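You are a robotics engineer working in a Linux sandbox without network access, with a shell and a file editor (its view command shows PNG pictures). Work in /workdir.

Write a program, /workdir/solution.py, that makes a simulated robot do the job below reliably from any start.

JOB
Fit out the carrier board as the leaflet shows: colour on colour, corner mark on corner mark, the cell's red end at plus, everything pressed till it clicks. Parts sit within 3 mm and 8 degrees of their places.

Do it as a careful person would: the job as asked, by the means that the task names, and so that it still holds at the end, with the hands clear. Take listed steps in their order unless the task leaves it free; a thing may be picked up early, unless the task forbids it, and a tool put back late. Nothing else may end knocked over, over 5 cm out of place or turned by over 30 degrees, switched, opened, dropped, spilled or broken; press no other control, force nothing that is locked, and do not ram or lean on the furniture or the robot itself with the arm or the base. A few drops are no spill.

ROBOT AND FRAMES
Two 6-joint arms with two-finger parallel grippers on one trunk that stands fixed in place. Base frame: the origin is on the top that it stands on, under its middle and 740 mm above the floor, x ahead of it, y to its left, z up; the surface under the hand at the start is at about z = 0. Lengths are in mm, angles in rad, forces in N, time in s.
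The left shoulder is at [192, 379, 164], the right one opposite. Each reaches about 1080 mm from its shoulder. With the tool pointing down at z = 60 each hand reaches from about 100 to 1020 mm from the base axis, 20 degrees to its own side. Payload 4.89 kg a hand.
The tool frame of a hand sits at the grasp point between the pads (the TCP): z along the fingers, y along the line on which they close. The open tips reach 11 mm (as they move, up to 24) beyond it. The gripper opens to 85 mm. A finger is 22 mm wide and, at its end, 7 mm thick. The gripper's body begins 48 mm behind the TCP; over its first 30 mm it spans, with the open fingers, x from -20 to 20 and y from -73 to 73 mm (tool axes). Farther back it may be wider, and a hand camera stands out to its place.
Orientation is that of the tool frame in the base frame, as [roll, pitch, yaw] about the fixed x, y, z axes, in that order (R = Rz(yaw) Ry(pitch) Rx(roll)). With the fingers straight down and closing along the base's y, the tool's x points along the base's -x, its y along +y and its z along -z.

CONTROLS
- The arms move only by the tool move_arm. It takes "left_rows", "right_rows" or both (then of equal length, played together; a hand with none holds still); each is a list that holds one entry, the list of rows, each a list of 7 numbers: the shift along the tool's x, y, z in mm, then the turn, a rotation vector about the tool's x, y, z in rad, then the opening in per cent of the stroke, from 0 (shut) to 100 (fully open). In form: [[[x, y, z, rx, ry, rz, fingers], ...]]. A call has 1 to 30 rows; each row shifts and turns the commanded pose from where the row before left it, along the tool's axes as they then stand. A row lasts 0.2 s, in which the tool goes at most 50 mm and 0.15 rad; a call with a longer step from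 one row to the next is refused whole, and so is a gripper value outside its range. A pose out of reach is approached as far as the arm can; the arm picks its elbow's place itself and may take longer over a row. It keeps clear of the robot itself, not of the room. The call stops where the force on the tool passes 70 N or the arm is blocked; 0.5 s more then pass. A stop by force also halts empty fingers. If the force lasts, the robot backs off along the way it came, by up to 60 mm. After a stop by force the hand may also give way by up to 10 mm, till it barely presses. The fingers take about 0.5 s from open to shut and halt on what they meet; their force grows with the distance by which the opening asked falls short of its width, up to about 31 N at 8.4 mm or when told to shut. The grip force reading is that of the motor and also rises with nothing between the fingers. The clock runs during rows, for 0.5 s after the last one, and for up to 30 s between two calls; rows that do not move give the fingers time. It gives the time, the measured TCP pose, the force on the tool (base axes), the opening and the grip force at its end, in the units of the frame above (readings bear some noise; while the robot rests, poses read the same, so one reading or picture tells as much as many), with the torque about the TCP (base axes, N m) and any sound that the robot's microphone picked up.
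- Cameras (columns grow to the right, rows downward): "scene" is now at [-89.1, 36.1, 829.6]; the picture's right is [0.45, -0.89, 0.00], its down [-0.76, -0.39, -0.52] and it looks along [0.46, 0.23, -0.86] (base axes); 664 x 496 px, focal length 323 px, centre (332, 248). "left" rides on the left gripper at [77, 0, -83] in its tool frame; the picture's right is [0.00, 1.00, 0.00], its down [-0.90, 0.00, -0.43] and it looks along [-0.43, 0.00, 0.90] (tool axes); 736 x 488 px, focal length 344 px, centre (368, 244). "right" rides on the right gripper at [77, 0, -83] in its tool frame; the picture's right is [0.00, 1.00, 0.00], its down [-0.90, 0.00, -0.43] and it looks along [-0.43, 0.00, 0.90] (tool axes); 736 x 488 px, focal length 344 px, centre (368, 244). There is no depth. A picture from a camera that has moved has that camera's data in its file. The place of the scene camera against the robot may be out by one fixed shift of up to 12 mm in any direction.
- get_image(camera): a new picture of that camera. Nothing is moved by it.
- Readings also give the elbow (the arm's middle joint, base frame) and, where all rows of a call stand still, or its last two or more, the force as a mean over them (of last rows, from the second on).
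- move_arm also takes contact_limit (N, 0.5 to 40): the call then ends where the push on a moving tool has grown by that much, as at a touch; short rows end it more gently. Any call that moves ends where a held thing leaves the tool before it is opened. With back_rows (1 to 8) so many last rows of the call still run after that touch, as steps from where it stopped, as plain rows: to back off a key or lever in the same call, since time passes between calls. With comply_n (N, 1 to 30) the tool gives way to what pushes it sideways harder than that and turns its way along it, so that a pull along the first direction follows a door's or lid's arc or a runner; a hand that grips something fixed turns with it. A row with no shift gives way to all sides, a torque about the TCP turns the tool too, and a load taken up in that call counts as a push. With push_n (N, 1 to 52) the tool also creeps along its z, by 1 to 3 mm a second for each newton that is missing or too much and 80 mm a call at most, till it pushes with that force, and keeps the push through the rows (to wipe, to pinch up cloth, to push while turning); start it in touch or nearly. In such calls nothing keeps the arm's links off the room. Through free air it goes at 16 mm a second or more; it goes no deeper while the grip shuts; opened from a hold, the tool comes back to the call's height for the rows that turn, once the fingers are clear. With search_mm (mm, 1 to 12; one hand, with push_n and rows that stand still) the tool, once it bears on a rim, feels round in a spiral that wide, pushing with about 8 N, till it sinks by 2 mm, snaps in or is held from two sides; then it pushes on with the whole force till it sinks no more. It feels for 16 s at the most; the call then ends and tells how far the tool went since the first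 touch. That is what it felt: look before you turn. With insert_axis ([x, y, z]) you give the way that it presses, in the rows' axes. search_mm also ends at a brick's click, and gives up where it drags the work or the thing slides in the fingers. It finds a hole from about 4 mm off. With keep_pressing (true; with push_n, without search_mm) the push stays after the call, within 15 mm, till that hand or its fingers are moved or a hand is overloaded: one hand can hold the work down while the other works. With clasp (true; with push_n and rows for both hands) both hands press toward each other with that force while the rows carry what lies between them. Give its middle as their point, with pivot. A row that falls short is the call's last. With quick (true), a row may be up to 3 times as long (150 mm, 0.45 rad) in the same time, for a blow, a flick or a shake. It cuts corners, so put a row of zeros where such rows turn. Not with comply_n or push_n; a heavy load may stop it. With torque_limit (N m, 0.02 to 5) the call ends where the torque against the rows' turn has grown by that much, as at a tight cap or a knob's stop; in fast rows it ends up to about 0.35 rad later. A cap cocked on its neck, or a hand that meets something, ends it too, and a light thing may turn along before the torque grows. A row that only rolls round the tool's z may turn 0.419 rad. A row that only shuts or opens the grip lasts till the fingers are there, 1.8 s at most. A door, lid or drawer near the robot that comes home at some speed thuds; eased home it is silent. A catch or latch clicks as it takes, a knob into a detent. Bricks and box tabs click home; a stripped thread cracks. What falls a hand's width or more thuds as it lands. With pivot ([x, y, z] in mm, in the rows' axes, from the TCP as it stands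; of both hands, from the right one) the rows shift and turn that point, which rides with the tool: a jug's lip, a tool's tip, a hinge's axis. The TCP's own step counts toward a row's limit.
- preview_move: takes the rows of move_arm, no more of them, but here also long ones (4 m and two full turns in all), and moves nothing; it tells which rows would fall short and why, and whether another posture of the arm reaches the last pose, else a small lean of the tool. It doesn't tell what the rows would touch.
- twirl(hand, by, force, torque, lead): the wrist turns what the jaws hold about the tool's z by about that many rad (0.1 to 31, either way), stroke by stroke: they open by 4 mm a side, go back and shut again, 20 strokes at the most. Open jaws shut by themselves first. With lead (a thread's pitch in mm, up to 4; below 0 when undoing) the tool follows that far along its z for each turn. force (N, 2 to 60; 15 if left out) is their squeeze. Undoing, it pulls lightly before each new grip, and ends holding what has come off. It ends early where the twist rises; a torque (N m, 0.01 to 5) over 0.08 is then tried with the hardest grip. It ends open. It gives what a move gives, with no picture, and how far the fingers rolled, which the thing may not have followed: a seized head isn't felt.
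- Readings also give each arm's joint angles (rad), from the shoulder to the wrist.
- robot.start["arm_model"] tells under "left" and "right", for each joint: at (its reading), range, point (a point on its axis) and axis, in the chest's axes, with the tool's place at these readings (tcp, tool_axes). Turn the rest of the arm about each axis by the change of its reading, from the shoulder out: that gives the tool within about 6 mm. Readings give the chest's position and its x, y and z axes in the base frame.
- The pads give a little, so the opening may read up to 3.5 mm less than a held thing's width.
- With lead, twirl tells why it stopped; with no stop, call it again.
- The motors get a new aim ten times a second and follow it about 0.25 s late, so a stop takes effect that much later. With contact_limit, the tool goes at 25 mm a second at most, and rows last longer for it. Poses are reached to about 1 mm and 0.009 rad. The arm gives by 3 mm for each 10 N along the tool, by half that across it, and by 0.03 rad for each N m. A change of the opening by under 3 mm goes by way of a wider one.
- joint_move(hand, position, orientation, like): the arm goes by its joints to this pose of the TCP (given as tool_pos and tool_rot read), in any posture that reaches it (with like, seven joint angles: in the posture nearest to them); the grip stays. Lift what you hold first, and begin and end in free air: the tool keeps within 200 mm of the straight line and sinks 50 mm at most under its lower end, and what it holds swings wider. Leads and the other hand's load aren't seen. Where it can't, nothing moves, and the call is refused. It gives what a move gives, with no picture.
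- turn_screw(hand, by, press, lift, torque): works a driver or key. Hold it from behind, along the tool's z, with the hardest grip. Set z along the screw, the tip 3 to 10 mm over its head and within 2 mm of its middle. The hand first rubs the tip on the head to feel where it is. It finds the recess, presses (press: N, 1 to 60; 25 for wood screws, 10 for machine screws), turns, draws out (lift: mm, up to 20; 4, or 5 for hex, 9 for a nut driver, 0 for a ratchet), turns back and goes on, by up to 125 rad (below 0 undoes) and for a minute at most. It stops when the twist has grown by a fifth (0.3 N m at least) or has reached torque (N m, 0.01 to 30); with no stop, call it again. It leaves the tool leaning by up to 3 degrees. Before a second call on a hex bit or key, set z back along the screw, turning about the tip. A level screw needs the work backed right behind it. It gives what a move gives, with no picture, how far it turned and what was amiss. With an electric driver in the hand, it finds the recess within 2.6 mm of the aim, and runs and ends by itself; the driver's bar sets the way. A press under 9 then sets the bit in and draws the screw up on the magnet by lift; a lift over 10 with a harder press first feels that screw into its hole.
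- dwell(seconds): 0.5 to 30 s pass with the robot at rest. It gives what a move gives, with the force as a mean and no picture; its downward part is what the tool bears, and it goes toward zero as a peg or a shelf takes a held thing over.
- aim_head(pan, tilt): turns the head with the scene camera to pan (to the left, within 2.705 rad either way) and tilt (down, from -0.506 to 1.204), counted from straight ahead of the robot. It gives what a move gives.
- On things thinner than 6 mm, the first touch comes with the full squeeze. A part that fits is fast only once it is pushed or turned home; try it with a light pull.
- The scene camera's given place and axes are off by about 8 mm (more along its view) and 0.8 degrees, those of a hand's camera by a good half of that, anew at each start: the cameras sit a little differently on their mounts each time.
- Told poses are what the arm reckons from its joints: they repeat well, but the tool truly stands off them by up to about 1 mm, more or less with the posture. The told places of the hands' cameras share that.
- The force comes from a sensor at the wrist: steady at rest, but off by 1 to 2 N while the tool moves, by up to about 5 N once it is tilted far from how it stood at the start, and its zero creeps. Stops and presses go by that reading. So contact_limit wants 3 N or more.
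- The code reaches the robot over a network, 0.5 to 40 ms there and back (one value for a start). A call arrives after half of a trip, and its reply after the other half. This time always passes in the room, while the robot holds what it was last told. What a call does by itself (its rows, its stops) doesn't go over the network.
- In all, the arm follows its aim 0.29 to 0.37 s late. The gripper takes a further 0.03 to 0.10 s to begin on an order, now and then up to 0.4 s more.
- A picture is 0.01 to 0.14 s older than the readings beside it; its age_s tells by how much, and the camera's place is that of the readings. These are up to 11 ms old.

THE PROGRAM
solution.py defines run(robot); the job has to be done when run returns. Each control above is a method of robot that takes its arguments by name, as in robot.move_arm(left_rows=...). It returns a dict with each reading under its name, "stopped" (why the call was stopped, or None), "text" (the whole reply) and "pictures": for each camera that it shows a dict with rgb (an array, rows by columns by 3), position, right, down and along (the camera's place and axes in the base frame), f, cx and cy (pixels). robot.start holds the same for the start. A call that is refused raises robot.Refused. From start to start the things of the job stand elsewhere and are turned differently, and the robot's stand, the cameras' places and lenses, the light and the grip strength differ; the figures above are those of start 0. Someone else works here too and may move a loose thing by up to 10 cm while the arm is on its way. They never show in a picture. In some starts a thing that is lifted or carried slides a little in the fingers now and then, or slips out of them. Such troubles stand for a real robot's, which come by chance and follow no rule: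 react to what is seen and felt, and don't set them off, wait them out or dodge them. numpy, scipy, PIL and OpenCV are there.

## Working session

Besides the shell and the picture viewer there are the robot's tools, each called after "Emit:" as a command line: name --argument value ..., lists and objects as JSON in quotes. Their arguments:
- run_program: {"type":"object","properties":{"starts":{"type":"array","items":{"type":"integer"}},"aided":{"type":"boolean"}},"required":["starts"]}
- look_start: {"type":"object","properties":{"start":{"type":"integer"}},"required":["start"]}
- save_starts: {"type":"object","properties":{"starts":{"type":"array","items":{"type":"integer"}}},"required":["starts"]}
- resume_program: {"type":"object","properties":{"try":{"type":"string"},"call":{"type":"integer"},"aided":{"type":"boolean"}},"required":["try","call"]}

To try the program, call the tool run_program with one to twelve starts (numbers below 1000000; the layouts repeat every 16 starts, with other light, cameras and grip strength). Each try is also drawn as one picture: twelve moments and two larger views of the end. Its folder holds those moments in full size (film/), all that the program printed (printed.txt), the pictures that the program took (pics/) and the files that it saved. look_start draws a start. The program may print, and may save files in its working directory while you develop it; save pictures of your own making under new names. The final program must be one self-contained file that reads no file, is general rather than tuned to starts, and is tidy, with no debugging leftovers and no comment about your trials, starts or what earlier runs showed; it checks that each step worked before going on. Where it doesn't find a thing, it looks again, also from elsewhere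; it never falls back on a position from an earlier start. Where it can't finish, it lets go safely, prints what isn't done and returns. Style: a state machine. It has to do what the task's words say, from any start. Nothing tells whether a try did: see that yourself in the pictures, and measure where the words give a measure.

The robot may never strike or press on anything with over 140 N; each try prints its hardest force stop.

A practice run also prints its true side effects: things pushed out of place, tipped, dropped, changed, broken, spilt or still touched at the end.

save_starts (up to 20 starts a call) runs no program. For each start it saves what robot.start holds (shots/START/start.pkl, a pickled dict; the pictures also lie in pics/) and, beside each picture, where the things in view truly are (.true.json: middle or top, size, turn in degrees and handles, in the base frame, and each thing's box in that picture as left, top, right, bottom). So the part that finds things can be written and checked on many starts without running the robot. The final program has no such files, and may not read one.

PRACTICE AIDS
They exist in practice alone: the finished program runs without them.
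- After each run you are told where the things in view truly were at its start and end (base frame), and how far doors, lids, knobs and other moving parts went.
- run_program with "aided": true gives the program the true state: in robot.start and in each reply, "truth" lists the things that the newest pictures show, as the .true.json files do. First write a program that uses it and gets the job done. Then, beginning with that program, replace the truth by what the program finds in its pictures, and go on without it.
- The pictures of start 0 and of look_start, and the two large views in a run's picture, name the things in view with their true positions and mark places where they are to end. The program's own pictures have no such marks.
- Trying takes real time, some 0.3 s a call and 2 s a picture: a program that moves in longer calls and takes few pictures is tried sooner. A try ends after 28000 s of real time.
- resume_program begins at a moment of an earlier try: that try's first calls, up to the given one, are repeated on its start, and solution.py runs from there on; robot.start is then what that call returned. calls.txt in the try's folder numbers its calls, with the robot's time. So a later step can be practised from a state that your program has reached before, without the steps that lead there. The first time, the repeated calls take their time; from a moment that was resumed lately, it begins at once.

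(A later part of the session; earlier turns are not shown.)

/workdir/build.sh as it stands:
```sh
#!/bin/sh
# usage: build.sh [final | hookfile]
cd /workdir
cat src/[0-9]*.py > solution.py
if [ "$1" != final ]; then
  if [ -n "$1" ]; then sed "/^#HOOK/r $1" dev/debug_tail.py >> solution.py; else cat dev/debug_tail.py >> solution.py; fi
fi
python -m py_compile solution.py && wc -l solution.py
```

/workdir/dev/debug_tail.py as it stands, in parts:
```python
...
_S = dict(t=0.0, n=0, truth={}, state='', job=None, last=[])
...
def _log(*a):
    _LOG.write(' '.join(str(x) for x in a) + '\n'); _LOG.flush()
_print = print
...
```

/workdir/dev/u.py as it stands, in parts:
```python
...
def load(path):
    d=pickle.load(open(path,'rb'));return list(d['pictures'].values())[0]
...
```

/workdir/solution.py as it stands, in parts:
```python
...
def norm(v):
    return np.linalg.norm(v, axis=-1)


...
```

```bash
cd /workdir && cat src/60_job.py; cat dev/debug_tail.py dev/hook_look.py
```

```text
# ---------------------------------------------------------------------------------------------
# The job, as a state machine: each state is a method that gives the next one
# ---------------------------------------------------------------------------------------------

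ATTEMPTS = 10           # looks at a part, each followed by a try to fit it, before it is given up
SQUEEZE = 5.0           # how much less than a part's width the fingers are asked for while carrying
CARRY_LEVEL = 48.0      # of a carried part's lowest point
MIDDLE, SIDES = [(0, -0.28)], [(-0.33, -0.15), (0.33, -0.15)]       # spots in a hand's picture


class Job:
    def __init__(self, robot):
        self.robot = robot
        self.workspace = Workspace(robot)
        self.table = Table()
        self.planner = Planner(self.workspace, self.table)
        self.waiting = list(STEPS)
        self.arm = self.workspace.arms[0]
        self.step = self.kind = self.sighting = self.plan = self.last_seen = None
        self.held = None        # the held part in the tool's frame
        self.home = None        # the part's place, as the working hand sees it from close by
        self.attempts, self.failures, self.clicked = 0, [], False
        self.hunt = iter(())

    def run(self):
        state = self.find_leaflet
        while state:
            try:
                state = state()
            except (Trouble, self.robot.Refused) as trouble:
                print(f'{state.__name__}: {trouble}')
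                state = None if state == self.finish else self.recover if self.step and state != self.recover else self.finish
        for kind, x, y in STEPS:
            if (kind, x, y) not in self.table.fitted:
                print(f'Not done: the {kind.name} is not in its place.')

    # Getting to know the table

    def find_leaflet(self):
        """The leaflet, and the wall behind it, have to be known before an arm swings about."""
        picture = self.robot.start['pictures']['scene']
        for _ in range(4):
            view = self.workspace.view(picture, Lens())
            ground = grid(np.arange(80, 400, 10), np.arange(-600, 600, 10))
            view.lens.balance = neutral_balance(view.sample(view.project(ground))[view.shows(ground)])
            spots = grid(np.arange(0, 1250, 140), np.arange(-1190, 1200, 140)).reshape(-1, 3)
            in_frame = (abs(view.project(spots) - view.middle) < view.middle).all(1)
            spots = spots[in_frame & (abs(norm(spots) - 800) < 500)]
            score, pose = best_fit(LEAFLET, [view], sweep(LEAFLET, [view], spots, 80, 8, 0.2), SLIDING, (6, 4, 2))
            if score > 0.32:
                self.table.leaflet = pose
                self.workspace.furnish(pose)
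                return self.find_board
            for arm in self.workspace.arms:
                east, north, _ = arm.pose.p - arm.shoulder
                inward = min(1.2, 0.35 - arm.sign * np.arctan2(north, east))
                place = arm.shoulder + (330 * np.cos(inward), -330 * np.sin(inward) * arm.sign, 240)
                arm.slide(arm.pose.shifted(Z * (place[2] - arm.pose.p[2])), 40)
                arm.slide(Pose(Posture(arm, place[None], -Z[None]).rotations(np.zeros(1))[0], place), 40)
            picture = self.robot.get_image(camera='scene')['pictures']['scene']
        raise Trouble('the leaflet is not to be seen')

    def cells(self, half_width, depth, spacing):
        """Points that cover the free table in front of the leaflet."""
        cells = self.table.leaflet(grid(np.arange(-half_width, half_width + 1, spacing),
                                        np.arange(-depth, depth - 640, spacing), 8).reshape(-1, 3))
        feet = np.vstack([MAST[:1]] + [arm.pedestal[:1] for arm in self.workspace.arms])
        clear = (norm(cells[:, None] - feet[:, :3]) - feet[:, 3]).min(1)
        return cells[(clear > 25) & (self.workspace.furniture.distance(cells) > 8)]

    def cover(self, cells, distance, enough):
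        """Take pictures from above, one by one, till no more than enough of the cells are unseen."""
        while len(cells) > enough:
            options = []
            for target, arm in itertools.product(cells[::len(cells) // 14 + 1], self.workspace.arms):
                for cost, pose in self.workspace.viewpoints(arm, target, distance, MIDDLE)[::2]:
                    camera = pose @ CAMERA_IN_TOOL
                    right, down, depth = camera.local(cells).T
                    seen = (abs(right) < 0.95 * depth) & (abs(down / depth + 0.28) < 0.37) & (depth < 1.15 * distance)
                    seen &= ~behind_balls(camera.p, cells, np.vstack([MAST, arm.posture([pose]).links()[0][0]]))
                    options.append((seen.sum() / (4 + cost), arm, pose, target))
            if not options:
                return
            _, arm, pose, target = max(options, key=lambda option: option[0])
            cells = cells[norm(cells - target) > 1]
            try:
                view = self.workspace.look_from(arm, [(0, pose)], target)
            except Trouble:
                continue
            cells = cells[~(view.shows(cells, 14) & (view.camera.local(cells)[:, 2] < 1.2 * distance))]
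            yield view, target

    def find_board(self):
        """Look the table over from above, and find the board in those pictures."""
        shape, self.overview = self.table.board_shape, []
        for half_width, depth, distance in ((620, 600, 370), (800, 720, 450)):
            cells = self.cells(half_width, depth, 35)
            self.overview += self.cover(cells, distance, len(cells) // 16)
            views = [view for view, _ in self.overview]
            green = np.max([likeness(view.sample(view.project(cells + Z * 10)[None], 3)[0], shape.paint[0])
                            * view.shows(cells) for view in views], 0)
            amount = (norm(cells[:, None] - cells) < 110) @ green
            spot = cells[amount.argmax()] * (1, 1, 0)
            near = cells[norm(cells - spot) < 150]
            views = sorted(views, key=lambda view: -view.shows(near).sum())[:1]
            guesses = [pose for _, pose in search(shape, views, spot, 90, upright_rotations(shape), 3)]
            score, pose = best_fit(shape, views, guesses, slack((30, 30, 6), (0.01, 0.01, 0.2)), (9, 5, 3, 2))
            if score > 0.25:
                self.table.board = Pose.flat(*pose.p[:2], BOARD_TOP, pose.yaw)
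                return self.learn_cameras
        raise Trouble('the board is not to be seen')

    def learn_cameras(self):
        """Show the board to each hand's camera from all round, to learn how that camera sits."""
        table = self.table
        for arm in self.workspace.arms:
            views = []
            for distance in (260, 190, 260, 190):
                options = [(0.3 * cost + 4 * max([pose.R[:, 1] @ view.camera.R[:, 0] for view in views], default=0), pose)
                           for cost, pose in self.workspace.viewpoints(arm, table.board.p, distance, SIDES)]
                views.append(self.workspace.look_from(arm, options, table.board.p))
            table.board = calibrate(table.board_shape, views, table.board)
            if agreement(table.board_shape, table.board, views) < 0.3:
                raise Trouble(f"the {arm.side} camera's pictures of the board do not agree")
        return self.map_table

    def map_table(self):
        """With the cameras known, place the leaflet, the trays and the parts in the first pictures."""
        table, views = self.table, [view for view, _ in self.overview]
        table.leaflet = refine(LEAFLET, table.leaflet, views, slack((12, 12, 1e-3), (1e-5, 1e-5, 0.02)), (18, 9, 5, 3))
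        self.workspace.furnish(table.leaflet)
        for side in (-1, 1):
            guesses = search(TRAY, views, table.leaflet((side * 340, -300, 0)), 220, upright_rotations(TRAY), 3)
            table.trays.append(best_fit(TRAY, views, [pose for _, pose in guesses], SLIDING, (7, 4, 2))[1])
        for view, target in self.overview:
            table.scan(view, target, 420)
        return self.next_step

    # Finding a part

    def next_step(self):
        self.step = self.waiting.pop(0) if self.waiting else None
        if self.step is None:
            return self.finish
        self.kind, self.attempts, self.failures, self.last_seen = self.step[0], 0, [], None
        self.hunt = self.further_views()
        return self.find_part

    def further_views(self):
        """Look for the part near where it was, then ever wider. Yields after each picture."""
        if self.last_seen is not None:
            cells = self.cells(800, 780, 25)
            for view, target in self.cover(cells[norm(cells - self.last_seen) < 135], 290, 2):
                self.table.scan(view, target, 300)
                yield
                self.table.scan(view, self.last_seen, 150, [self.kind], tumbled=True)
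                yield
        for distance, tumbled in ((360, False), (300, True)):
            for view, target in self.cover(self.cells(760, 720, 35), distance, 6):
                self.table.scan(view, target, 400, [self.kind] if tumbled else None, tumbled)
                yield

    def find_part(self):
        """Choose the likeliest sighting of the part; without one, look again."""
        if self.attempts >= ATTEMPTS:
            print(f'The {self.kind.name} is given up.')
            return self.next_step
        sightings = [sighting for sighting in self.table.sightings if sighting.kind is self.kind]
        if sightings:
            self.sighting = max(sightings, key=lambda sighting: sighting.score)
            return self.inspect
        if next(self.hunt, 'no more') == 'no more':
            print(f'The {self.kind.name} is not to be found.')
            return self.next_step
        return self.find_part

    def close_views(self, target, side):
        """Two close pictures of a spot from different directions, one of them from along side or against it."""
        options = {arm: self.workspace.viewpoints(arm, target, 175, SIDES) for arm in self.workspace.arms}
        self.arm = min(options, key=lambda arm: min([cost for cost, _ in options[arm]], default=np.inf)
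                       + abs(norm((target - arm.shoulder)[:2]) - 480) / 150)
        first = self.workspace.look_from(self.arm, options[self.arm], target)
        sight, rated = unit(first.camera.p - target), []
        for cost, pose in self.workspace.viewpoints(self.arm, target, 175, SIDES):
            other = unit(pose(CAMERA_IN_TOOL.p) - target)
            slant = max(abs(sight @ side), abs(other @ side))
            rated.append((cost + 10 * max(0, 0.55 - norm(other - sight)) + 10 * max(0, 0.3 - slant), pose))
        return [first, self.workspace.look_from(self.arm, rated, target)]

    def inspect(self):
        """Measure the part and what lies about it from close by."""
        table, centre = self.table, self.sighting.centre
        believed = self.sighting.score > SURE
        self.attempts += 1 if believed else 0.25
        table.sightings = [sighting for sighting in table.sightings if sighting is not self.sighting]
        views = self.close_views(centre, self.sighting.pose.R[:, 1])
        self.sighting = identify(self.kind, views, table.on_floor(centre), 16)
        if self.sighting.score < SURE:
            if believed:
                self.last_seen, self.hunt = centre, self.further_views()
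            return self.find_part
        self.last_seen = centre = self.sighting.centre
        table.forget(centre, 50)
        for view in views:
            table.scan(view, centre, 76)
        table.forget(centre, 0.5 * min(self.kind.shape.high[:2] - self.kind.shape.low[:2]) + 5)
        table.sightings = [sighting for sighting in table.sightings
                           if self.kind.shape.distance(self.sighting.pose.local(sighting.centre)) > 4] + [self.sighting]
        table.trays = [refine(TRAY, tray, views, slack((3, 3, 1e-3), (1e-5, 1e-5, 0.01)),
                              use=lambda points: norm(points - centre) < 120) for tray in table.trays]
        return self.choose_grasp

    # Moving a part

    def choose_grasp(self):
        self.plan = (self.planner.direct(self.sighting, self.step, self.arm, self.failures)
                     or self.planner.roundabout(self.sighting, self.failures))
        if self.plan is None:
            raise Trouble(f'the fingers cannot get at the {self.kind.name}')
        self.arm = self.plan.arm
        return self.pick

    def pick(self):
        """Hover, see that the part is still there, go down gently and close the fingers."""
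        arm, plan, shape = self.arm, self.plan, self.kind.shape
        tool = plan.pick @ plan.grasp.hand
        way = approach(tool)
        arm.opening = plan.opening
        self.failures.append(tool)
        if self.workspace.travel(arm, tool.shifted(way * 45)):
            raise Trouble('the hand did not get above the part')
        view = self.workspace.look(arm)
        if view.shows(self.sighting.centre[None], 30)[0]:
            score, part = best_fit(shape, [view], [plan.pick], slack((2, 2, 0.1), (1e-3, 1e-3, 0.02)), (5, 3, 2))
            if score < 0.45 * self.sighting.score:
                self.failures.pop()
                return self.find_part
            tool = part @ plan.grasp.hand
        arm.slide(tool.shifted(way * 22), 12, rest=1)
        arm.settle(tool.shifted(way * 22))
        if arm.slide(tool, 2.5, contact_limit=5):
            raise Trouble('the fingers met something on their way down')
        arm.settle(tool)
        arm.grip(plan.grasp.width - SQUEEZE)
        if abs(arm.width - plan.grasp.width) > 1.6:
            gripped = arm.width
            arm.grip(plan.opening)
            raise Trouble(f'the fingers closed to {gripped:.1f} mm on a part of {plan.grasp.width:.0f} mm')
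        self.held = plan.grasp.hand.inverse.shifted((tool.p - arm.pose.p) @ tool.R * (1, 0, 1))
        arm.load = self.held(list(itertools.product(*zip(shape.low, shape.high))))
        return self.carry

    def holding(self):
        return self.held is not None and abs(self.arm.width - self.plan.grasp.width) < 2.5

    def raised(self, tool):
        """The tool pose above this one at which the held part clears everything on the table."""
        return tool.shifted(Z * max(0, CARRY_LEVEL - tool(self.arm.load)[:, 2].min()))

    def carry(self):
        """Lift the part and take it, low and slowly, to above its goal."""
        arm, plan = self.arm, self.plan
        goal = self.table.board @ plan.goal if plan.direct else plan.goal
        for _ in range(3):
            stopped = (arm.slide(self.raised(arm.pose), 8)
                       or self.workspace.travel(arm, self.raised(goal @ self.held.inverse), 22))
            if stopped:
                arm.grip(arm.opening)
            if not self.holding():
                return self.slipped
            if not stopped:
                self.failures.pop()
                return self.align if plan.direct else self.put_down
        raise Trouble(f'carrying was stopped: {stopped}')

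    def slipped(self):
        """The part has left the fingers: look for it below them."""
        print(f'The {self.kind.name} slipped out of the fingers.')
        part = self.arm.pose @ self.held
        self.let_go()
        return self.look_for_it_near(part)

    def look_for_it_near(self, part):
        centre = part(self.kind.shape.centre)
        self.last_seen, self.hunt = self.table.on_floor(centre), self.further_views()
        self.table.sightings = [sighting for sighting in self.table.sightings if sighting is not self.sighting]
        self.table.sightings.append(Sighting(self.kind, part.shifted(self.last_seen + Z * 8 - centre), 1))
        return self.find_part

    def let_go(self, rise=45):
        """Open the fingers a little and draw them up."""
        arm = self.arm
        arm.grip(self.plan.grasp.width + 6)
        self.held, arm.load = None, np.zeros((0, 3))
        arm.slide(arm.pose.shifted(approach(arm.pose) * rise), 12, rest=2)

    def put_down(self):
        """Lower the held part till it touches, and leave it there."""
        arm = self.arm
        lowest = arm.pose(self.held(self.kind.shape.points))[:, 2].min()
        drop = lowest - self.table.floor_at(arm.pose(self.held.p))
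        if arm.slide(arm.pose.shifted(-Z * drop), 2, contact_limit=4):
            arm.slide(arm.pose.shifted(Z), 2)
        part = arm.pose @ self.held
        self.let_go()
        return self.look_for_it_near(part)

    # Fitting a part

    def see_board(self, view):
        """Measure the board near the part's place, as this hand sees it from where it is."""
        table, site = self.table, self.table.board((*self.step[1:], 0))
        board = refine(table.board_shape, table.board, [view], slack((4, 4, 1), (0.002, 0.002, 0.02)), (8, 4, 2),
                       lambda points: norm(points - site) < 130)
        if agreement(table.board_shape, board, [view]) < 0.25:
            raise Trouble('the board is not where it was')
        table.board = Pose.flat(*board.p[:2], BOARD_TOP, board.yaw)
        return table.board.shifted(board((*self.step[1:], 0)) - table.board((*self.step[1:], 0)))

    def align(self):
        """See the board and the held part in one picture, and bring the part to just above its socket."""
        arm, kind = self.arm, self.kind
        view = self.workspace.look(arm)
        self.home = self.see_board(view) @ self.plan.goal
        freedom = slack((2, 0.2, 0.6), (0.01, 0.04, 0.005), arm.pose.R)
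        score, part = best_fit(kind.shape, [view], [arm.pose @ self.held], freedom)
        self.held = arm.pose.inverse @ part
        tool = self.home.shifted(Z * (kind.entry - kind.seat + 3)) @ self.held.inverse
        stopped = arm.slide(tool, 3, contact_limit=5)
        if not self.holding():
            return self.slipped
        if not stopped:
            arm.settle(tool)
        return self.insert

    def push(self, force, level):
        """Press down in small steps, giving way sideways, till a click, a force or a level of the TCP."""
        arm, zero, sunk = self.arm, self.arm.force, 0.0
        arm.clicked = False
        while not arm.clicked and sunk < 45:
            load = arm.force - zero
            if load[2] > force or arm.pose.p[2] < level:
                break
            aside = np.clip(0.08 * load * (abs(load) > 1 + 0.2 * load[2]), -0.5, 0.5) * (1, 1, 0)
            sunk += 1.5
            if arm.follow([arm.pose.shifted(aside - Z * 1.5)]):
                break
        load = (arm.force - zero)[2]
        depth = arm.pose.p[2]
        arm.follow([arm.pose.shifted(Z * max(0, 0.33 * (load - 2)))])
        self.clicked = arm.clicked
        return depth

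    def insert(self):
        """Push the held part into its socket: till it clicks, or as far as the fingers can go with it."""
        arm, kind = self.arm, self.kind
        seated = self.home @ self.held.inverse
        solid = self.table.surroundings(self.home.p)
        width = self.plan.grasp.width
        short = next((rise for rise in np.arange(-1.5, 8, 0.5)
                      if finger_room(solid, seated.shifted(Z * rise), width, width) > 0.2), 8)
        self.push(min(kind.push, 14), seated.p[2] + short + 0.5)
        self.let_go()
        return self.check_seat

    def check_seat(self):
        """See how the part sits: home, started in its socket, or astray."""
        kind, shape = self.kind, self.kind.shape
        view = self.workspace.look(self.arm)
        self.home = self.see_board(view) @ self.plan.goal
        rises = np.linspace(0, kind.entry - kind.seat, 4)
        score, part = best_fit(shape, [view], [self.home.shifted(Z * rise) for rise in rises],
                               slack((0.15, 0.15, 3), (0.03, 0.03, 0.01)), (4, 2))
        rise = (part(shape.centre) - self.home(shape.centre))[2]
        if score < 0.6 * SURE:
            return self.look_for_it_near(self.home)
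        if self.clicked and rise < 2:
            self.table.sightings = [sighting for sighting in self.table.sightings if sighting is not self.sighting]
            self.table.mark_fitted(self.step)
            return self.next_step
        self.attempts += 1
        return self.press if self.attempts < ATTEMPTS else self.find_part

    def press(self):
        """Press the part home with the shut fingertips."""
        kind = self.kind
        self.arm, tool = self.planner.thumb(self.step, self.arm)
        arm = self.arm
        arm.opening = 0
        if self.workspace.travel(arm, tool.shifted(Z * 30)):
            raise Trouble('the hand did not get above the part')
        arm.slide(tool.shifted(Z * (kind.entry - kind.seat + 2)), 8, rest=1)
        self.push(kind.push + 14, tool.p[2] - 3)
        arm.slide(arm.pose.shifted(Z * 20), 12)
        arm.opening = self.plan.opening
        arm.slide(arm.pose.shifted(Z * 25), 12, rest=2)
        return self.check_seat

    # When something has gone wrong, and at the end

    def recover(self):
        """Leave whatever is held on the ground below, lift the hand and start the part anew."""
        self.attempts += 0.5
        if self.holding():
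            return self.put_down
        arm = self.arm
        self.held, arm.load = None, np.zeros((0, 3))
        arm.slide(arm.pose.shifted(approach(arm.pose) * max(0, 80 - arm.pose.p[2])), 10)
        return self.find_part

    def finish(self):
        """Take both hands well clear of the work."""
        if self.table.board is not None:
            for arm in self.workspace.arms:
                self.workspace.park(arm, np.array([[*self.table.board.p, 120]]))


def run(robot):
    Job(robot).run()


# ======== development wrapper (not part of the final program) ========
import pickle as _pk, sys as _sys, time as _time, traceback as _tb
_LOG = open('log.txt', 'w')
_S = dict(t=0.0, n=0, truth={}, state='', job=None, last=[])
_NAMES = {'blue disp':'display','black pro':'processor','teal radi':'radio','red pulse':'pulse sensor','purple mo':'motion sensor','grey buzz':'buzzer','orange vi':'motor','yellow cl':'clock','white cha':'charger','green ter':'terminal block','knurled s':'knob','green but':'green cap','blue butt':'blue cap','yellow bu':'yellow cap','red butto':'red cap','blue lith':'cell'}
np.set_printoptions(precision=1, suppress=True, linewidth=200)
def _log(*a):
    _LOG.write(' '.join(str(x) for x in a) + '\n'); _LOG.flush()
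_print = print
def print(*a):
    _log('PRINT', *a); _print(f"[{_S['n']}]", *[str(x)[:110] for x in a])
def _fmt(v):
    if isinstance(v, Pose): return f'<{v.p} y{np.degrees(v.yaw):.1f} t{np.degrees(v.tilt):.1f}>'
    if isinstance(v, (float, np.floating)): return f'{v:.2f}'
    if isinstance(v, Sighting): return f'{v.kind.name}:{v.score:.2f}{_fmt(v.pose)}'
    return str(v)
def _err(kind, pose):
    c = pose(kind.shape.centre)
    ts = [t for t in _S['last'] if _NAMES.get(t['name'][:9]) == kind.name]
    if not ts: return 'truth?'
    t = min(ts, key=lambda t: norm(c - t['centre']))
    low = pose(kind.shape.points)[:, 2].min()
    return f"ERR {np.append((c - t['centre'])[:2], low - t['foot_top_z'][0])} yaw {np.degrees(wrap(pose.yaw - np.radians(t['yaw']))) if kind.shape.axis is not Z else 0:.1f} truetilt {t['tilt']}"
class _Proxy:
    def __init__(s, r): s.r = r; s.start = r.start; s.Refused = r.Refused
    def __getattr__(s, name):
        def call(**kw):
            d = getattr(s.r, name)(**kw); _S['n'] += 1; _S['t'] = d.get('t', _S['t'])
            if name == 'move_arm':
                side = 'left' if 'left_rows' in kw else 'right'; rows = kw[side + '_rows'][0]
                odd = [l[:170] for l in d['text'].split('\n') if not l.startswith(('left_', 'right_', 'chest', 'head', 't:', 'left joints', 'right joints', 'stops so far'))]
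                _log(f"   {_S['n']} {side[0]} n{len(rows)}", np.array(d[side + '_tool_pos']), 'F', np.array(d[side + '_force']), f"w{d[side + '_grip_width']:.1f}/{rows[-1][6] * .85:.1f} g{d[side + '_grip_force']:.0f}", {k: v for k, v in kw.items() if 'rows' not in k} or '', *odd)
            elif name == 'get_image':
                _S['last'] = d.get('truth') or []; _log(f"   {_S['n']} picture {kw['camera']}")
            return d
        return call
_view = Workspace.view
def _logview(self, picture, lens, arm=None):
    v = _view(self, picture, lens, arm); j = _S['job']
    _pk.dump(dict(picture={**picture, 'rgb': cv2.imencode('.jpg', picture['rgb'], [cv2.IMWRITE_JPEG_QUALITY, 98, cv2.IMWRITE_JPEG_SAMPLING_FACTOR, cv2.IMWRITE_JPEG_SAMPLING_FACTOR_444])[1]}, side=arm.side if arm else 'scene', hidden=v.hidden[::4, ::4].copy(), truth=_S['last'], state=_S['state'],
                  step=STEPS.index(j.step) if j.step else None, fitted=[STEPS.index(s) for s in j.table.fitted], tool=arm and (arm.pose.R, arm.pose.p), width=arm and arm.width, held=j.held and (j.held.R, j.held.p),
                  board=j.table.board and (j.table.board.R, j.table.board.p)), open(f"v{_S['n']:04d}.pkl", 'wb'))
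    return v
Workspace.view = _logview
def _save(j):
    P = lambda p: p and (p.R, p.p)
    _pk.dump(dict(lens={a.side: (a.lens.mount.R, a.lens.mount.p, a.lens.balance) for a in j.workspace.arms}, leaflet=P(j.table.leaflet), board=P(j.table.board), trays=[P(t) for t in j.table.trays]), open('world.pkl', 'wb'))
def _wrap(name):
    f = getattr(Job, name)
    def g(self):
        _S['state'] = name; t0 = _time.process_time(); loc = {}
        _log(f"{name} [{self.kind.name if self.kind else ''}] t={_S['t']}")
        def tracer(frame, event, arg):
            if frame.f_code is not f.__code__: return None
            frame.f_trace_lines = False
            def ret(frame, event, arg):
                if event == 'return': loc.update(frame.f_locals)
                return ret
            _sys.settrace(lambda *a: None)
            return ret
        _sys.settrace(tracer)
        try: return f(self)
        finally:
            _sys.settrace(None)
            out = [f'{k}={_fmt(loc[k])}' for k in ('score', 'pose', 'rise', 'short', 'slid', 'foot') if k in loc]
            if name in ('pick', 'align', 'check_seat') and 'part' in loc: out += [_fmt(loc['part']), _err(self.kind, loc['part'])]
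            if name == 'align' and self.held: out += ['moved', self.held(self.kind.shape.centre) - self.plan.grasp.hand.inverse(self.kind.shape.centre), np.degrees(rotvec(self.held.R @ self.plan.grasp.hand.R)), 'home', _fmt(self.home)]
            if name == 'inspect': out += [_fmt(self.sighting), _err(self.kind, self.sighting.pose), 'near', [_fmt(s) for s in self.table.sightings if s is not self.sighting and norm(s.centre - self.sighting.centre) < 80]]
            if name == 'choose_grasp' and self.plan: p = self.plan; out += [p.arm.side, 'direct' if p.direct else 'ROUND', f'cost {p.cost:.1f} w{p.grasp.width} open {p.opening} lean {np.degrees(p.grasp.lean):.0f}', p.grasp.hand.inverse(Z * self.kind.hold) - Z * finger_reach(p.grasp.width), _fmt(p.goal)]
            if name == 'learn_cameras': out += [_fmt(self.table.board)] + [(a.lens.mount.p, rotvec(a.lens.mount.R) * 1000, a.lens.balance * 100) for a in self.workspace.arms]
            if name == 'map_table': out += [_fmt(self.table.leaflet), *map(_fmt, self.table.trays)] + ['\n      ' + _fmt(s) for s in sorted(self.table.sightings, key=lambda s: -s.score)]
            if name in ('learn_cameras', 'map_table'): _save(self)
            _log(f' ={name}', *out, f'cpu {_time.process_time() - t0:.1f}')
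    g.__name__ = name
    setattr(Job, name, g)
for _n, _f in list(vars(Job).items()):
    if callable(_f) and _f.__code__.co_argcount == 1 and _n not in ('run', 'holding', 'further_views'): _wrap(_n)
#HOOK
def run(robot):
    t0 = _time.time()
    _S['job'] = job = Job(_Proxy(robot))
    try: job.run()
    except Exception: _log(_tb.format_exc()); _print(_tb.format_exc()[-700:])
    _print('fitted', len(job.table.fitted), 'calls', _S['n'], 'sim', _S['t'], 'real', round(_time.time() - t0), 'cpu', round(_time.process_time()))
def _skip(self): return self.next_step
def _next(self):
    self.table.sightings = [s for s in self.table.sightings if s is not self.sighting]
    return self.next_step
Job.pick = _next
```

Emit:
run_program --starts '[1]' --aided true

```text
start 1: the program crashed; ended at 0 s after 0 calls; force stops 0; side effects: none; picture: runs/010_start1/film.png
truly, at the start (base frame, mm): green carrier board middle [382.0, -59.0, 18.0], turned -89.0 degrees; teal radio module middle [575.0, 209.0, 7.0], turned -133.0 degrees; black processor module middle [221.0, 81.0, 7.0], turned -75.0 degrees; blue display module middle [372.0, 422.0, 7.0], turned -111.0 degrees; purple motion sensor module middle [303.0, 300.0, 10.0], turned -124.0 degrees; red pulse sensor module middle [516.0, -64.0, 6.0], turned 74.0 degrees; white charging module middle [202.0, 10.0, 7.0], turned -62.0 degrees; yellow clock module middle [155.0, 210.0, 7.0], turned 116.0 degrees; orange vibration module middle [205.0, 287.0, 7.0], turned 75.0 degrees; grey buzzer module middle [333.0, 145.0, 14.0], turned 36.0 degrees; green terminal block middle [348.0, -312.0, 14.0], turned 15.0 degrees; green terminal block middle [263.0, -441.0, 14.0], turned 132.0 degrees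; knurled silver knob middle [322.0, -468.0, 12.0], turned 122.0 degrees; knurled silver knob middle [429.0, -363.0, 12.0], turned 142.0 degrees; red button cap middle [195.0, -261.0, 5.0], turned -31.0 degrees; yellow button cap middle [483.0, -341.0, 9.0], turned 23.0 degrees
truly, at the end (base frame, mm): green carrier board middle [382.0, -59.0, 18.0], turned -89.0 degrees; teal radio module middle [575.0, 209.0, 7.0], turned -133.0 degrees; black processor module middle [221.0, 81.0, 7.0], turned -75.0 degrees; blue display module middle [372.0, 422.0, 7.0], turned -111.0 degrees; purple motion sensor module middle [303.0, 300.0, 10.0], turned -124.0 degrees; red pulse sensor module middle [516.0, -64.0, 6.0], turned 74.0 degrees; white charging module middle [202.0, 10.0, 7.0], turned -62.0 degrees; yellow clock module middle [155.0, 210.0, 7.0], turned 116.0 degrees; orange vibration module middle [205.0, 287.0, 7.0], turned 75.0 degrees; grey buzzer module middle [333.0, 145.0, 14.0], turned 36.0 degrees; green terminal block middle [348.0, -312.0, 14.0], turned 15.0 degrees; green terminal block middle [263.0, -441.0, 14.0], turned 132.0 degrees; knurled silver knob middle [322.0, -468.0, 12.0], turned 122.0 degrees; knurled silver knob middle [429.0, -363.0, 12.0], turned 142.0 degrees; red button cap middle [195.0, -261.0, 5.0], turned -31.0 degrees; yellow button cap middle [483.0, -341.0, 9.0], turned 23.0 degrees
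Traceback (most recent call last):
  File "solution.py", line 1845, in run
    _S['job'] = job = Job(_Proxy(robot))
                      ~~~^^^^^^^^^^^^^^^
  File "solution.py", line 1353, in __init__
    self.table = Table()
                 ~~~~~^^
  File "solution.py", line 1039, in __init__
    self.board_shape = board_shape(self.fitted)
                       ~~~~~~~~~~~^^^^^^^^^^^^^
  File "solution.py", line 356, in board_shape
    prisms += socket(kind, x, y)
              ~~~~~~^^^^^^^^^^^^
  File "solution.py", line 345, in socket
    length = np.ptp(kind.shape.prisms[0].outline[:, 1])
                    ^^^^^^^^^^^^^^^^^^^^^^^^^^^^
AttributeError: 'Prism' object has no attribute 'outline'
```

```bash
cd /workdir && sed -i 's/length = np.ptp(kind.shape.prisms\[0\].outline\[:, 1\])/length = np.ptp(kind.shape.prisms[0].top[:, 1])/' src/20_shapes.py && cat dev/lib.py dev/truth.py && cat > dev/mock.py <<'EOF'
# kinematic mock: pictures are the start's own (wrong for moved hands); only to catch crashes
import sys, pickle, copy, os, time
import numpy as np
from scipy.spatial.transform import Rotation as Ro
n=int(sys.argv[1])
start=pickle.load(open(f'/workdir/shots/{n}/start.pkl','rb'))
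class R:
    class Refused(Exception): pass
    def __init__(s): s.start=start; s.d={k:v for k,v in start.items()}; s.d['text']=''; s.d['stopped']=None
    def move_arm(s,**kw):
        side='left' if 'left_rows' in kw else 'right'
        p=np.array(s.d[side+'_tool_pos'],float); M=Ro.from_euler('xyz',s.d[side+'_tool_rot']).as_matrix()
        for r in kw[side+'_rows'][0]:
            assert np.linalg.norm(r[:3])<=50 and np.linalg.norm(r[3:6])<=.15,r
            p=p+M@r[:3]; M=M@Ro.from_rotvec(r[3:6]).as_matrix()
        s.d=dict(s.d); s.d[side+'_tool_pos']=list(p); s.d[side+'_tool_rot']=list(Ro.from_matrix(M).as_euler('xyz')); s.d[side+'_grip_width']=r[6]*.85
        return s.d
    def get_image(s,camera):
        pic=dict(start['pictures'][camera])
        if camera!='scene':
            p=np.array(s.d[camera+'_tool_pos'],float); M=Ro.from_euler('xyz',s.d[camera+'_tool_rot']).as_matrix()
            pic.update(position=p+M@[77,0,-83],right=M@[0,1,0],down=M@[-.9,0,-.43],along=M@[-.43,0,.9])
        return dict(s.d,pictures={camera:pic})
os.makedirs('/tmp/mock',exist_ok=True); os.chdir('/tmp/mock')
import runpy
runpy.run_path('/workdir/solution.py')['run'](R())
EOF
./build.sh dev/hook_look.py && timeout 500 python dev/mock.py 1; tail -30 /tmp/mock/log.txt
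```

```text
import glob,pickle,sys,time
for f in sorted(glob.glob('/workdir/src/[0-9]*.py')): exec(compile(open(f).read(),f,'exec'),globals())
from u import mont
def draw(im,view,shape,pose,s=1,o=(0,0),col=(0,255,0)):
    ol=Outline(shape,pose,view)
    for q,t in zip(view.project(pose(ol.points)),ol.trust):
        q=(q-o)*s;cv2.circle(im,(int(round(q[0])),int(round(q[1]))),1,col if t>.5 else (255,0,255),-1)
def crop(view,shape,pose,n=330,k=1.4,dots=True):
    c=pose(shape.centre);uv=view.project(c);r=shape.radius*k*view.f/view.camera.local(c)[2];s=n/2/r;o=uv-r
    im=cv2.warpAffine(view.rgb,np.array([[s,0,-s*o[0]],[0,s,-s*o[1]]]),(n,n),flags=cv2.INTER_CUBIC)
    if dots:draw(im,view,shape,pose,s,o)
    return im
KINDS=list(dict.fromkeys(k for k,_,_ in STEPS))
NAMES={'blue disp':'display','black pro':'processor','teal radi':'radio','red pulse':'pulse sensor','purple mo':'motion sensor','grey buzz':'buzzer','orange vi':'motor','yellow cl':'clock','white cha':'charger','green ter':'terminal block','knurled s':'knob','green but':'green cap','blue butt':'blue cap','yellow bu':'yellow cap','red butto':'red cap','blue lith':'cell'}
def kind_of(t):
    n=NAMES.get(t['name'][:9]);return next((k for k in KINDS if k.name==n),None)
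import json,glob,numpy as np
def things(n):
    out=[]
    for f in sorted(glob.glob(f'/workdir/shots/{n}/pics/*.true.json')):
        d=json.load(open(f));d=d if isinstance(d,list) else d.get('things',d)
        for t in d:
            if not any(t['name']==u['name'] and np.linalg.norm(np.subtract(t.get('centre',t.get('top')),u.get('centre',u.get('top'))))<5 for u in out): out.append(t)
    return out
if __name__=='__main__':
  allp=[]
  for n in range(16):
    T=things(n);
    for t in things(n+16):
        if not any(t['name']==u['name'] and np.linalg.norm(np.subtract(t['centre'],u['centre']))<5 for u in T):T.append(t)
    big=[t for t in T if max(t['size'])>60]
    print(n,[(t['name'][:12],[int(v) for v in t['centre']],int(t['yaw'])) for t in big],len(T)-len(big))
1848 solution.py
[31] find_board: the board is not to be seen
[31] Not done: the display is not in its place.
[31] Not done: the processor is not in its place.
[31] Not done: the radio is not in its place.
[31] Not done: the pulse sensor is not in its place.
[31] Not done: the motion sensor is not in its place.
[31] Not done: the buzzer is not in its place.
[31] Not done: the motor is not in its place.
[31] Not done: the clock is not in its place.
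[31] Not done: the charger is not in its place.
[31] Not done: the terminal block is not in its place.
[31] Not done: the terminal block is not in its place.
[31] Not done: the knob is not in its place.
[31] Not done: the knob is not in its place.
[31] Not done: the green cap is not in its place.
[31] Not done: the blue cap is not in its place.
[31] Not done: the yellow cap is not in its place.
[31] Not done: the red cap is not in its place.
[31] Not done: the cell is not in its place.
fitted 0 calls 31 sim 0.0 real 21 cpu 27
   24 picture left
   25 r n27 [ 580.3 -700.6  367.8] F [0. 0. 0.] w85.0/85.0 g0  
   26 picture right
   27 l n30 [ 16.2 726.1 248. ] F [0. 0. 0.] w85.0/85.0 g0  
   28 l n6 [-139.8  856.5  224. ] F [0. 0. 0.] w85.0/85.0 g0  
   29 r n30 [203.   90.  367.8] F [0. 0. 0.] w85.0/85.0 g0  
   30 r n9 [114.9 274.5 367.8] F [0. 0. 0.] w85.0/85.0 g0  
   31 picture right
 =find_board score=0.03 pose=<[150.7  39.1  16.8] y-6.4 t0.9> cpu 23.3
PRINT find_board: the board is not to be seen
finish [] t=0.0
 =finish cpu 0.0
PRINT Not done: the display is not in its place.
PRINT Not done: the processor is not in its place.
PRINT Not done: the radio is not in its place.
PRINT Not done: the pulse sensor is not in its place.
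PRINT Not done: the motion sensor is not in its place.
PRINT Not done: the buzzer is not in its place.
PRINT Not done: the motor is not in its place.
PRINT Not done: the clock is not in its place.
PRINT Not done: the charger is not in its place.
PRINT Not done: the terminal block is not in its place.
PRINT Not done: the terminal block is not in its place.
PRINT Not done: the knob is not in its place.
PRINT Not done: the knob is not in its place.
PRINT Not done: the green cap is not in its place.
PRINT Not done: the blue cap is not in its place.
PRINT Not done: the yellow cap is not in its place.
PRINT Not done: the red cap is not in its place.
PRINT Not done: the cell is not in its place.
```

```bash
cd /workdir && python - <<'EOF'
s=open('dev/debug_tail.py').read()
s=s.replace("""    _log('PRINT', *a); _print(f"[{_S['n']}]", *[str(x)[:110] for x in a])""","""    _log('PRINT', *a)
    if not str(a[0]).startswith('Not done'): _print(f"[{_S['n']}]", *[str(x)[:110] for x in a])""")
open('dev/debug_tail.py','w').write(s)
EOF
./build.sh dev/hook_look.py
```

```text
1849 solution.py
```

Emit:
run_program --starts '[1]' --aided true

```text
start 1: the program ran to its end; ended at 325 s after 118 calls; force stops 0; side effects: none; picture: runs/011_start1/film.png
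truly, at the start (base frame, mm): green carrier board middle [382.0, -59.0, 18.0], turned -89.0 degrees; teal radio module middle [575.0, 209.0, 7.0], turned -133.0 degrees; black processor module middle [221.0, 81.0, 7.0], turned -75.0 degrees; blue display module middle [372.0, 422.0, 7.0], turned -111.0 degrees; purple motion sensor module middle [303.0, 300.0, 10.0], turned -124.0 degrees; red pulse sensor module middle [516.0, -64.0, 6.0], turned 74.0 degrees; white charging module middle [202.0, 10.0, 7.0], turned -62.0 degrees; yellow clock module middle [155.0, 210.0, 7.0], turned 116.0 degrees; orange vibration module middle [205.0, 287.0, 7.0], turned 75.0 degrees; grey buzzer module middle [333.0, 145.0, 14.0], turned 36.0 degrees; green terminal block middle [348.0, -312.0, 14.0], turned 15.0 degrees; green terminal block middle [263.0, -441.0, 14.0], turned 132.0 degrees; knurled silver knob middle [322.0, -468.0, 12.0], turned 122.0 degrees; knurled silver knob middle [429.0, -363.0, 12.0], turned 142.0 degrees; red button cap middle [195.0, -261.0, 5.0], turned -31.0 degrees; yellow button cap middle [483.0, -341.0, 9.0], turned 23.0 degrees
truly, at the end (base frame, mm): green carrier board middle [382.0, -59.0, 18.0], turned -89.0 degrees; teal radio module middle [575.0, 209.0, 7.0], turned -133.0 degrees; black processor module middle [221.0, 81.0, 7.0], turned -75.0 degrees; blue display module middle [372.0, 422.0, 7.0], turned -111.0 degrees; purple motion sensor module middle [303.0, 300.0, 10.0], turned -124.0 degrees; red pulse sensor module middle [516.0, -64.0, 6.0], turned 74.0 degrees; white charging module middle [202.0, 10.0, 7.0], turned -62.0 degrees; yellow clock module middle [155.0, 210.0, 7.0], turned 116.0 degrees; orange vibration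 module middle [205.0, 287.0, 7.0], turned 75.0 degrees; grey buzzer module middle [333.0, 145.0, 14.0], turned 36.0 degrees; green terminal block middle [348.0, -312.0, 14.0], turned 15.0 degrees; green terminal block middle [263.0, -441.0, 14.0], turned 132.0 degrees; knurled silver knob middle [322.0, -468.0, 12.0], turned 122.0 degrees; knurled silver knob middle [429.0, -363.0, 12.0], turned 142.0 degrees; red button cap middle [195.0, -261.0, 5.0], turned -31.0 degrees; green button cap middle [413.0, -467.0, 9.0], turned -177.0 degrees
[90] choose_grasp: the fingers cannot get at the knob
[91] inspect: the left camera finds no place to look from
fitted 0 calls 118 sim 325.4 real 347 cpu 135
```

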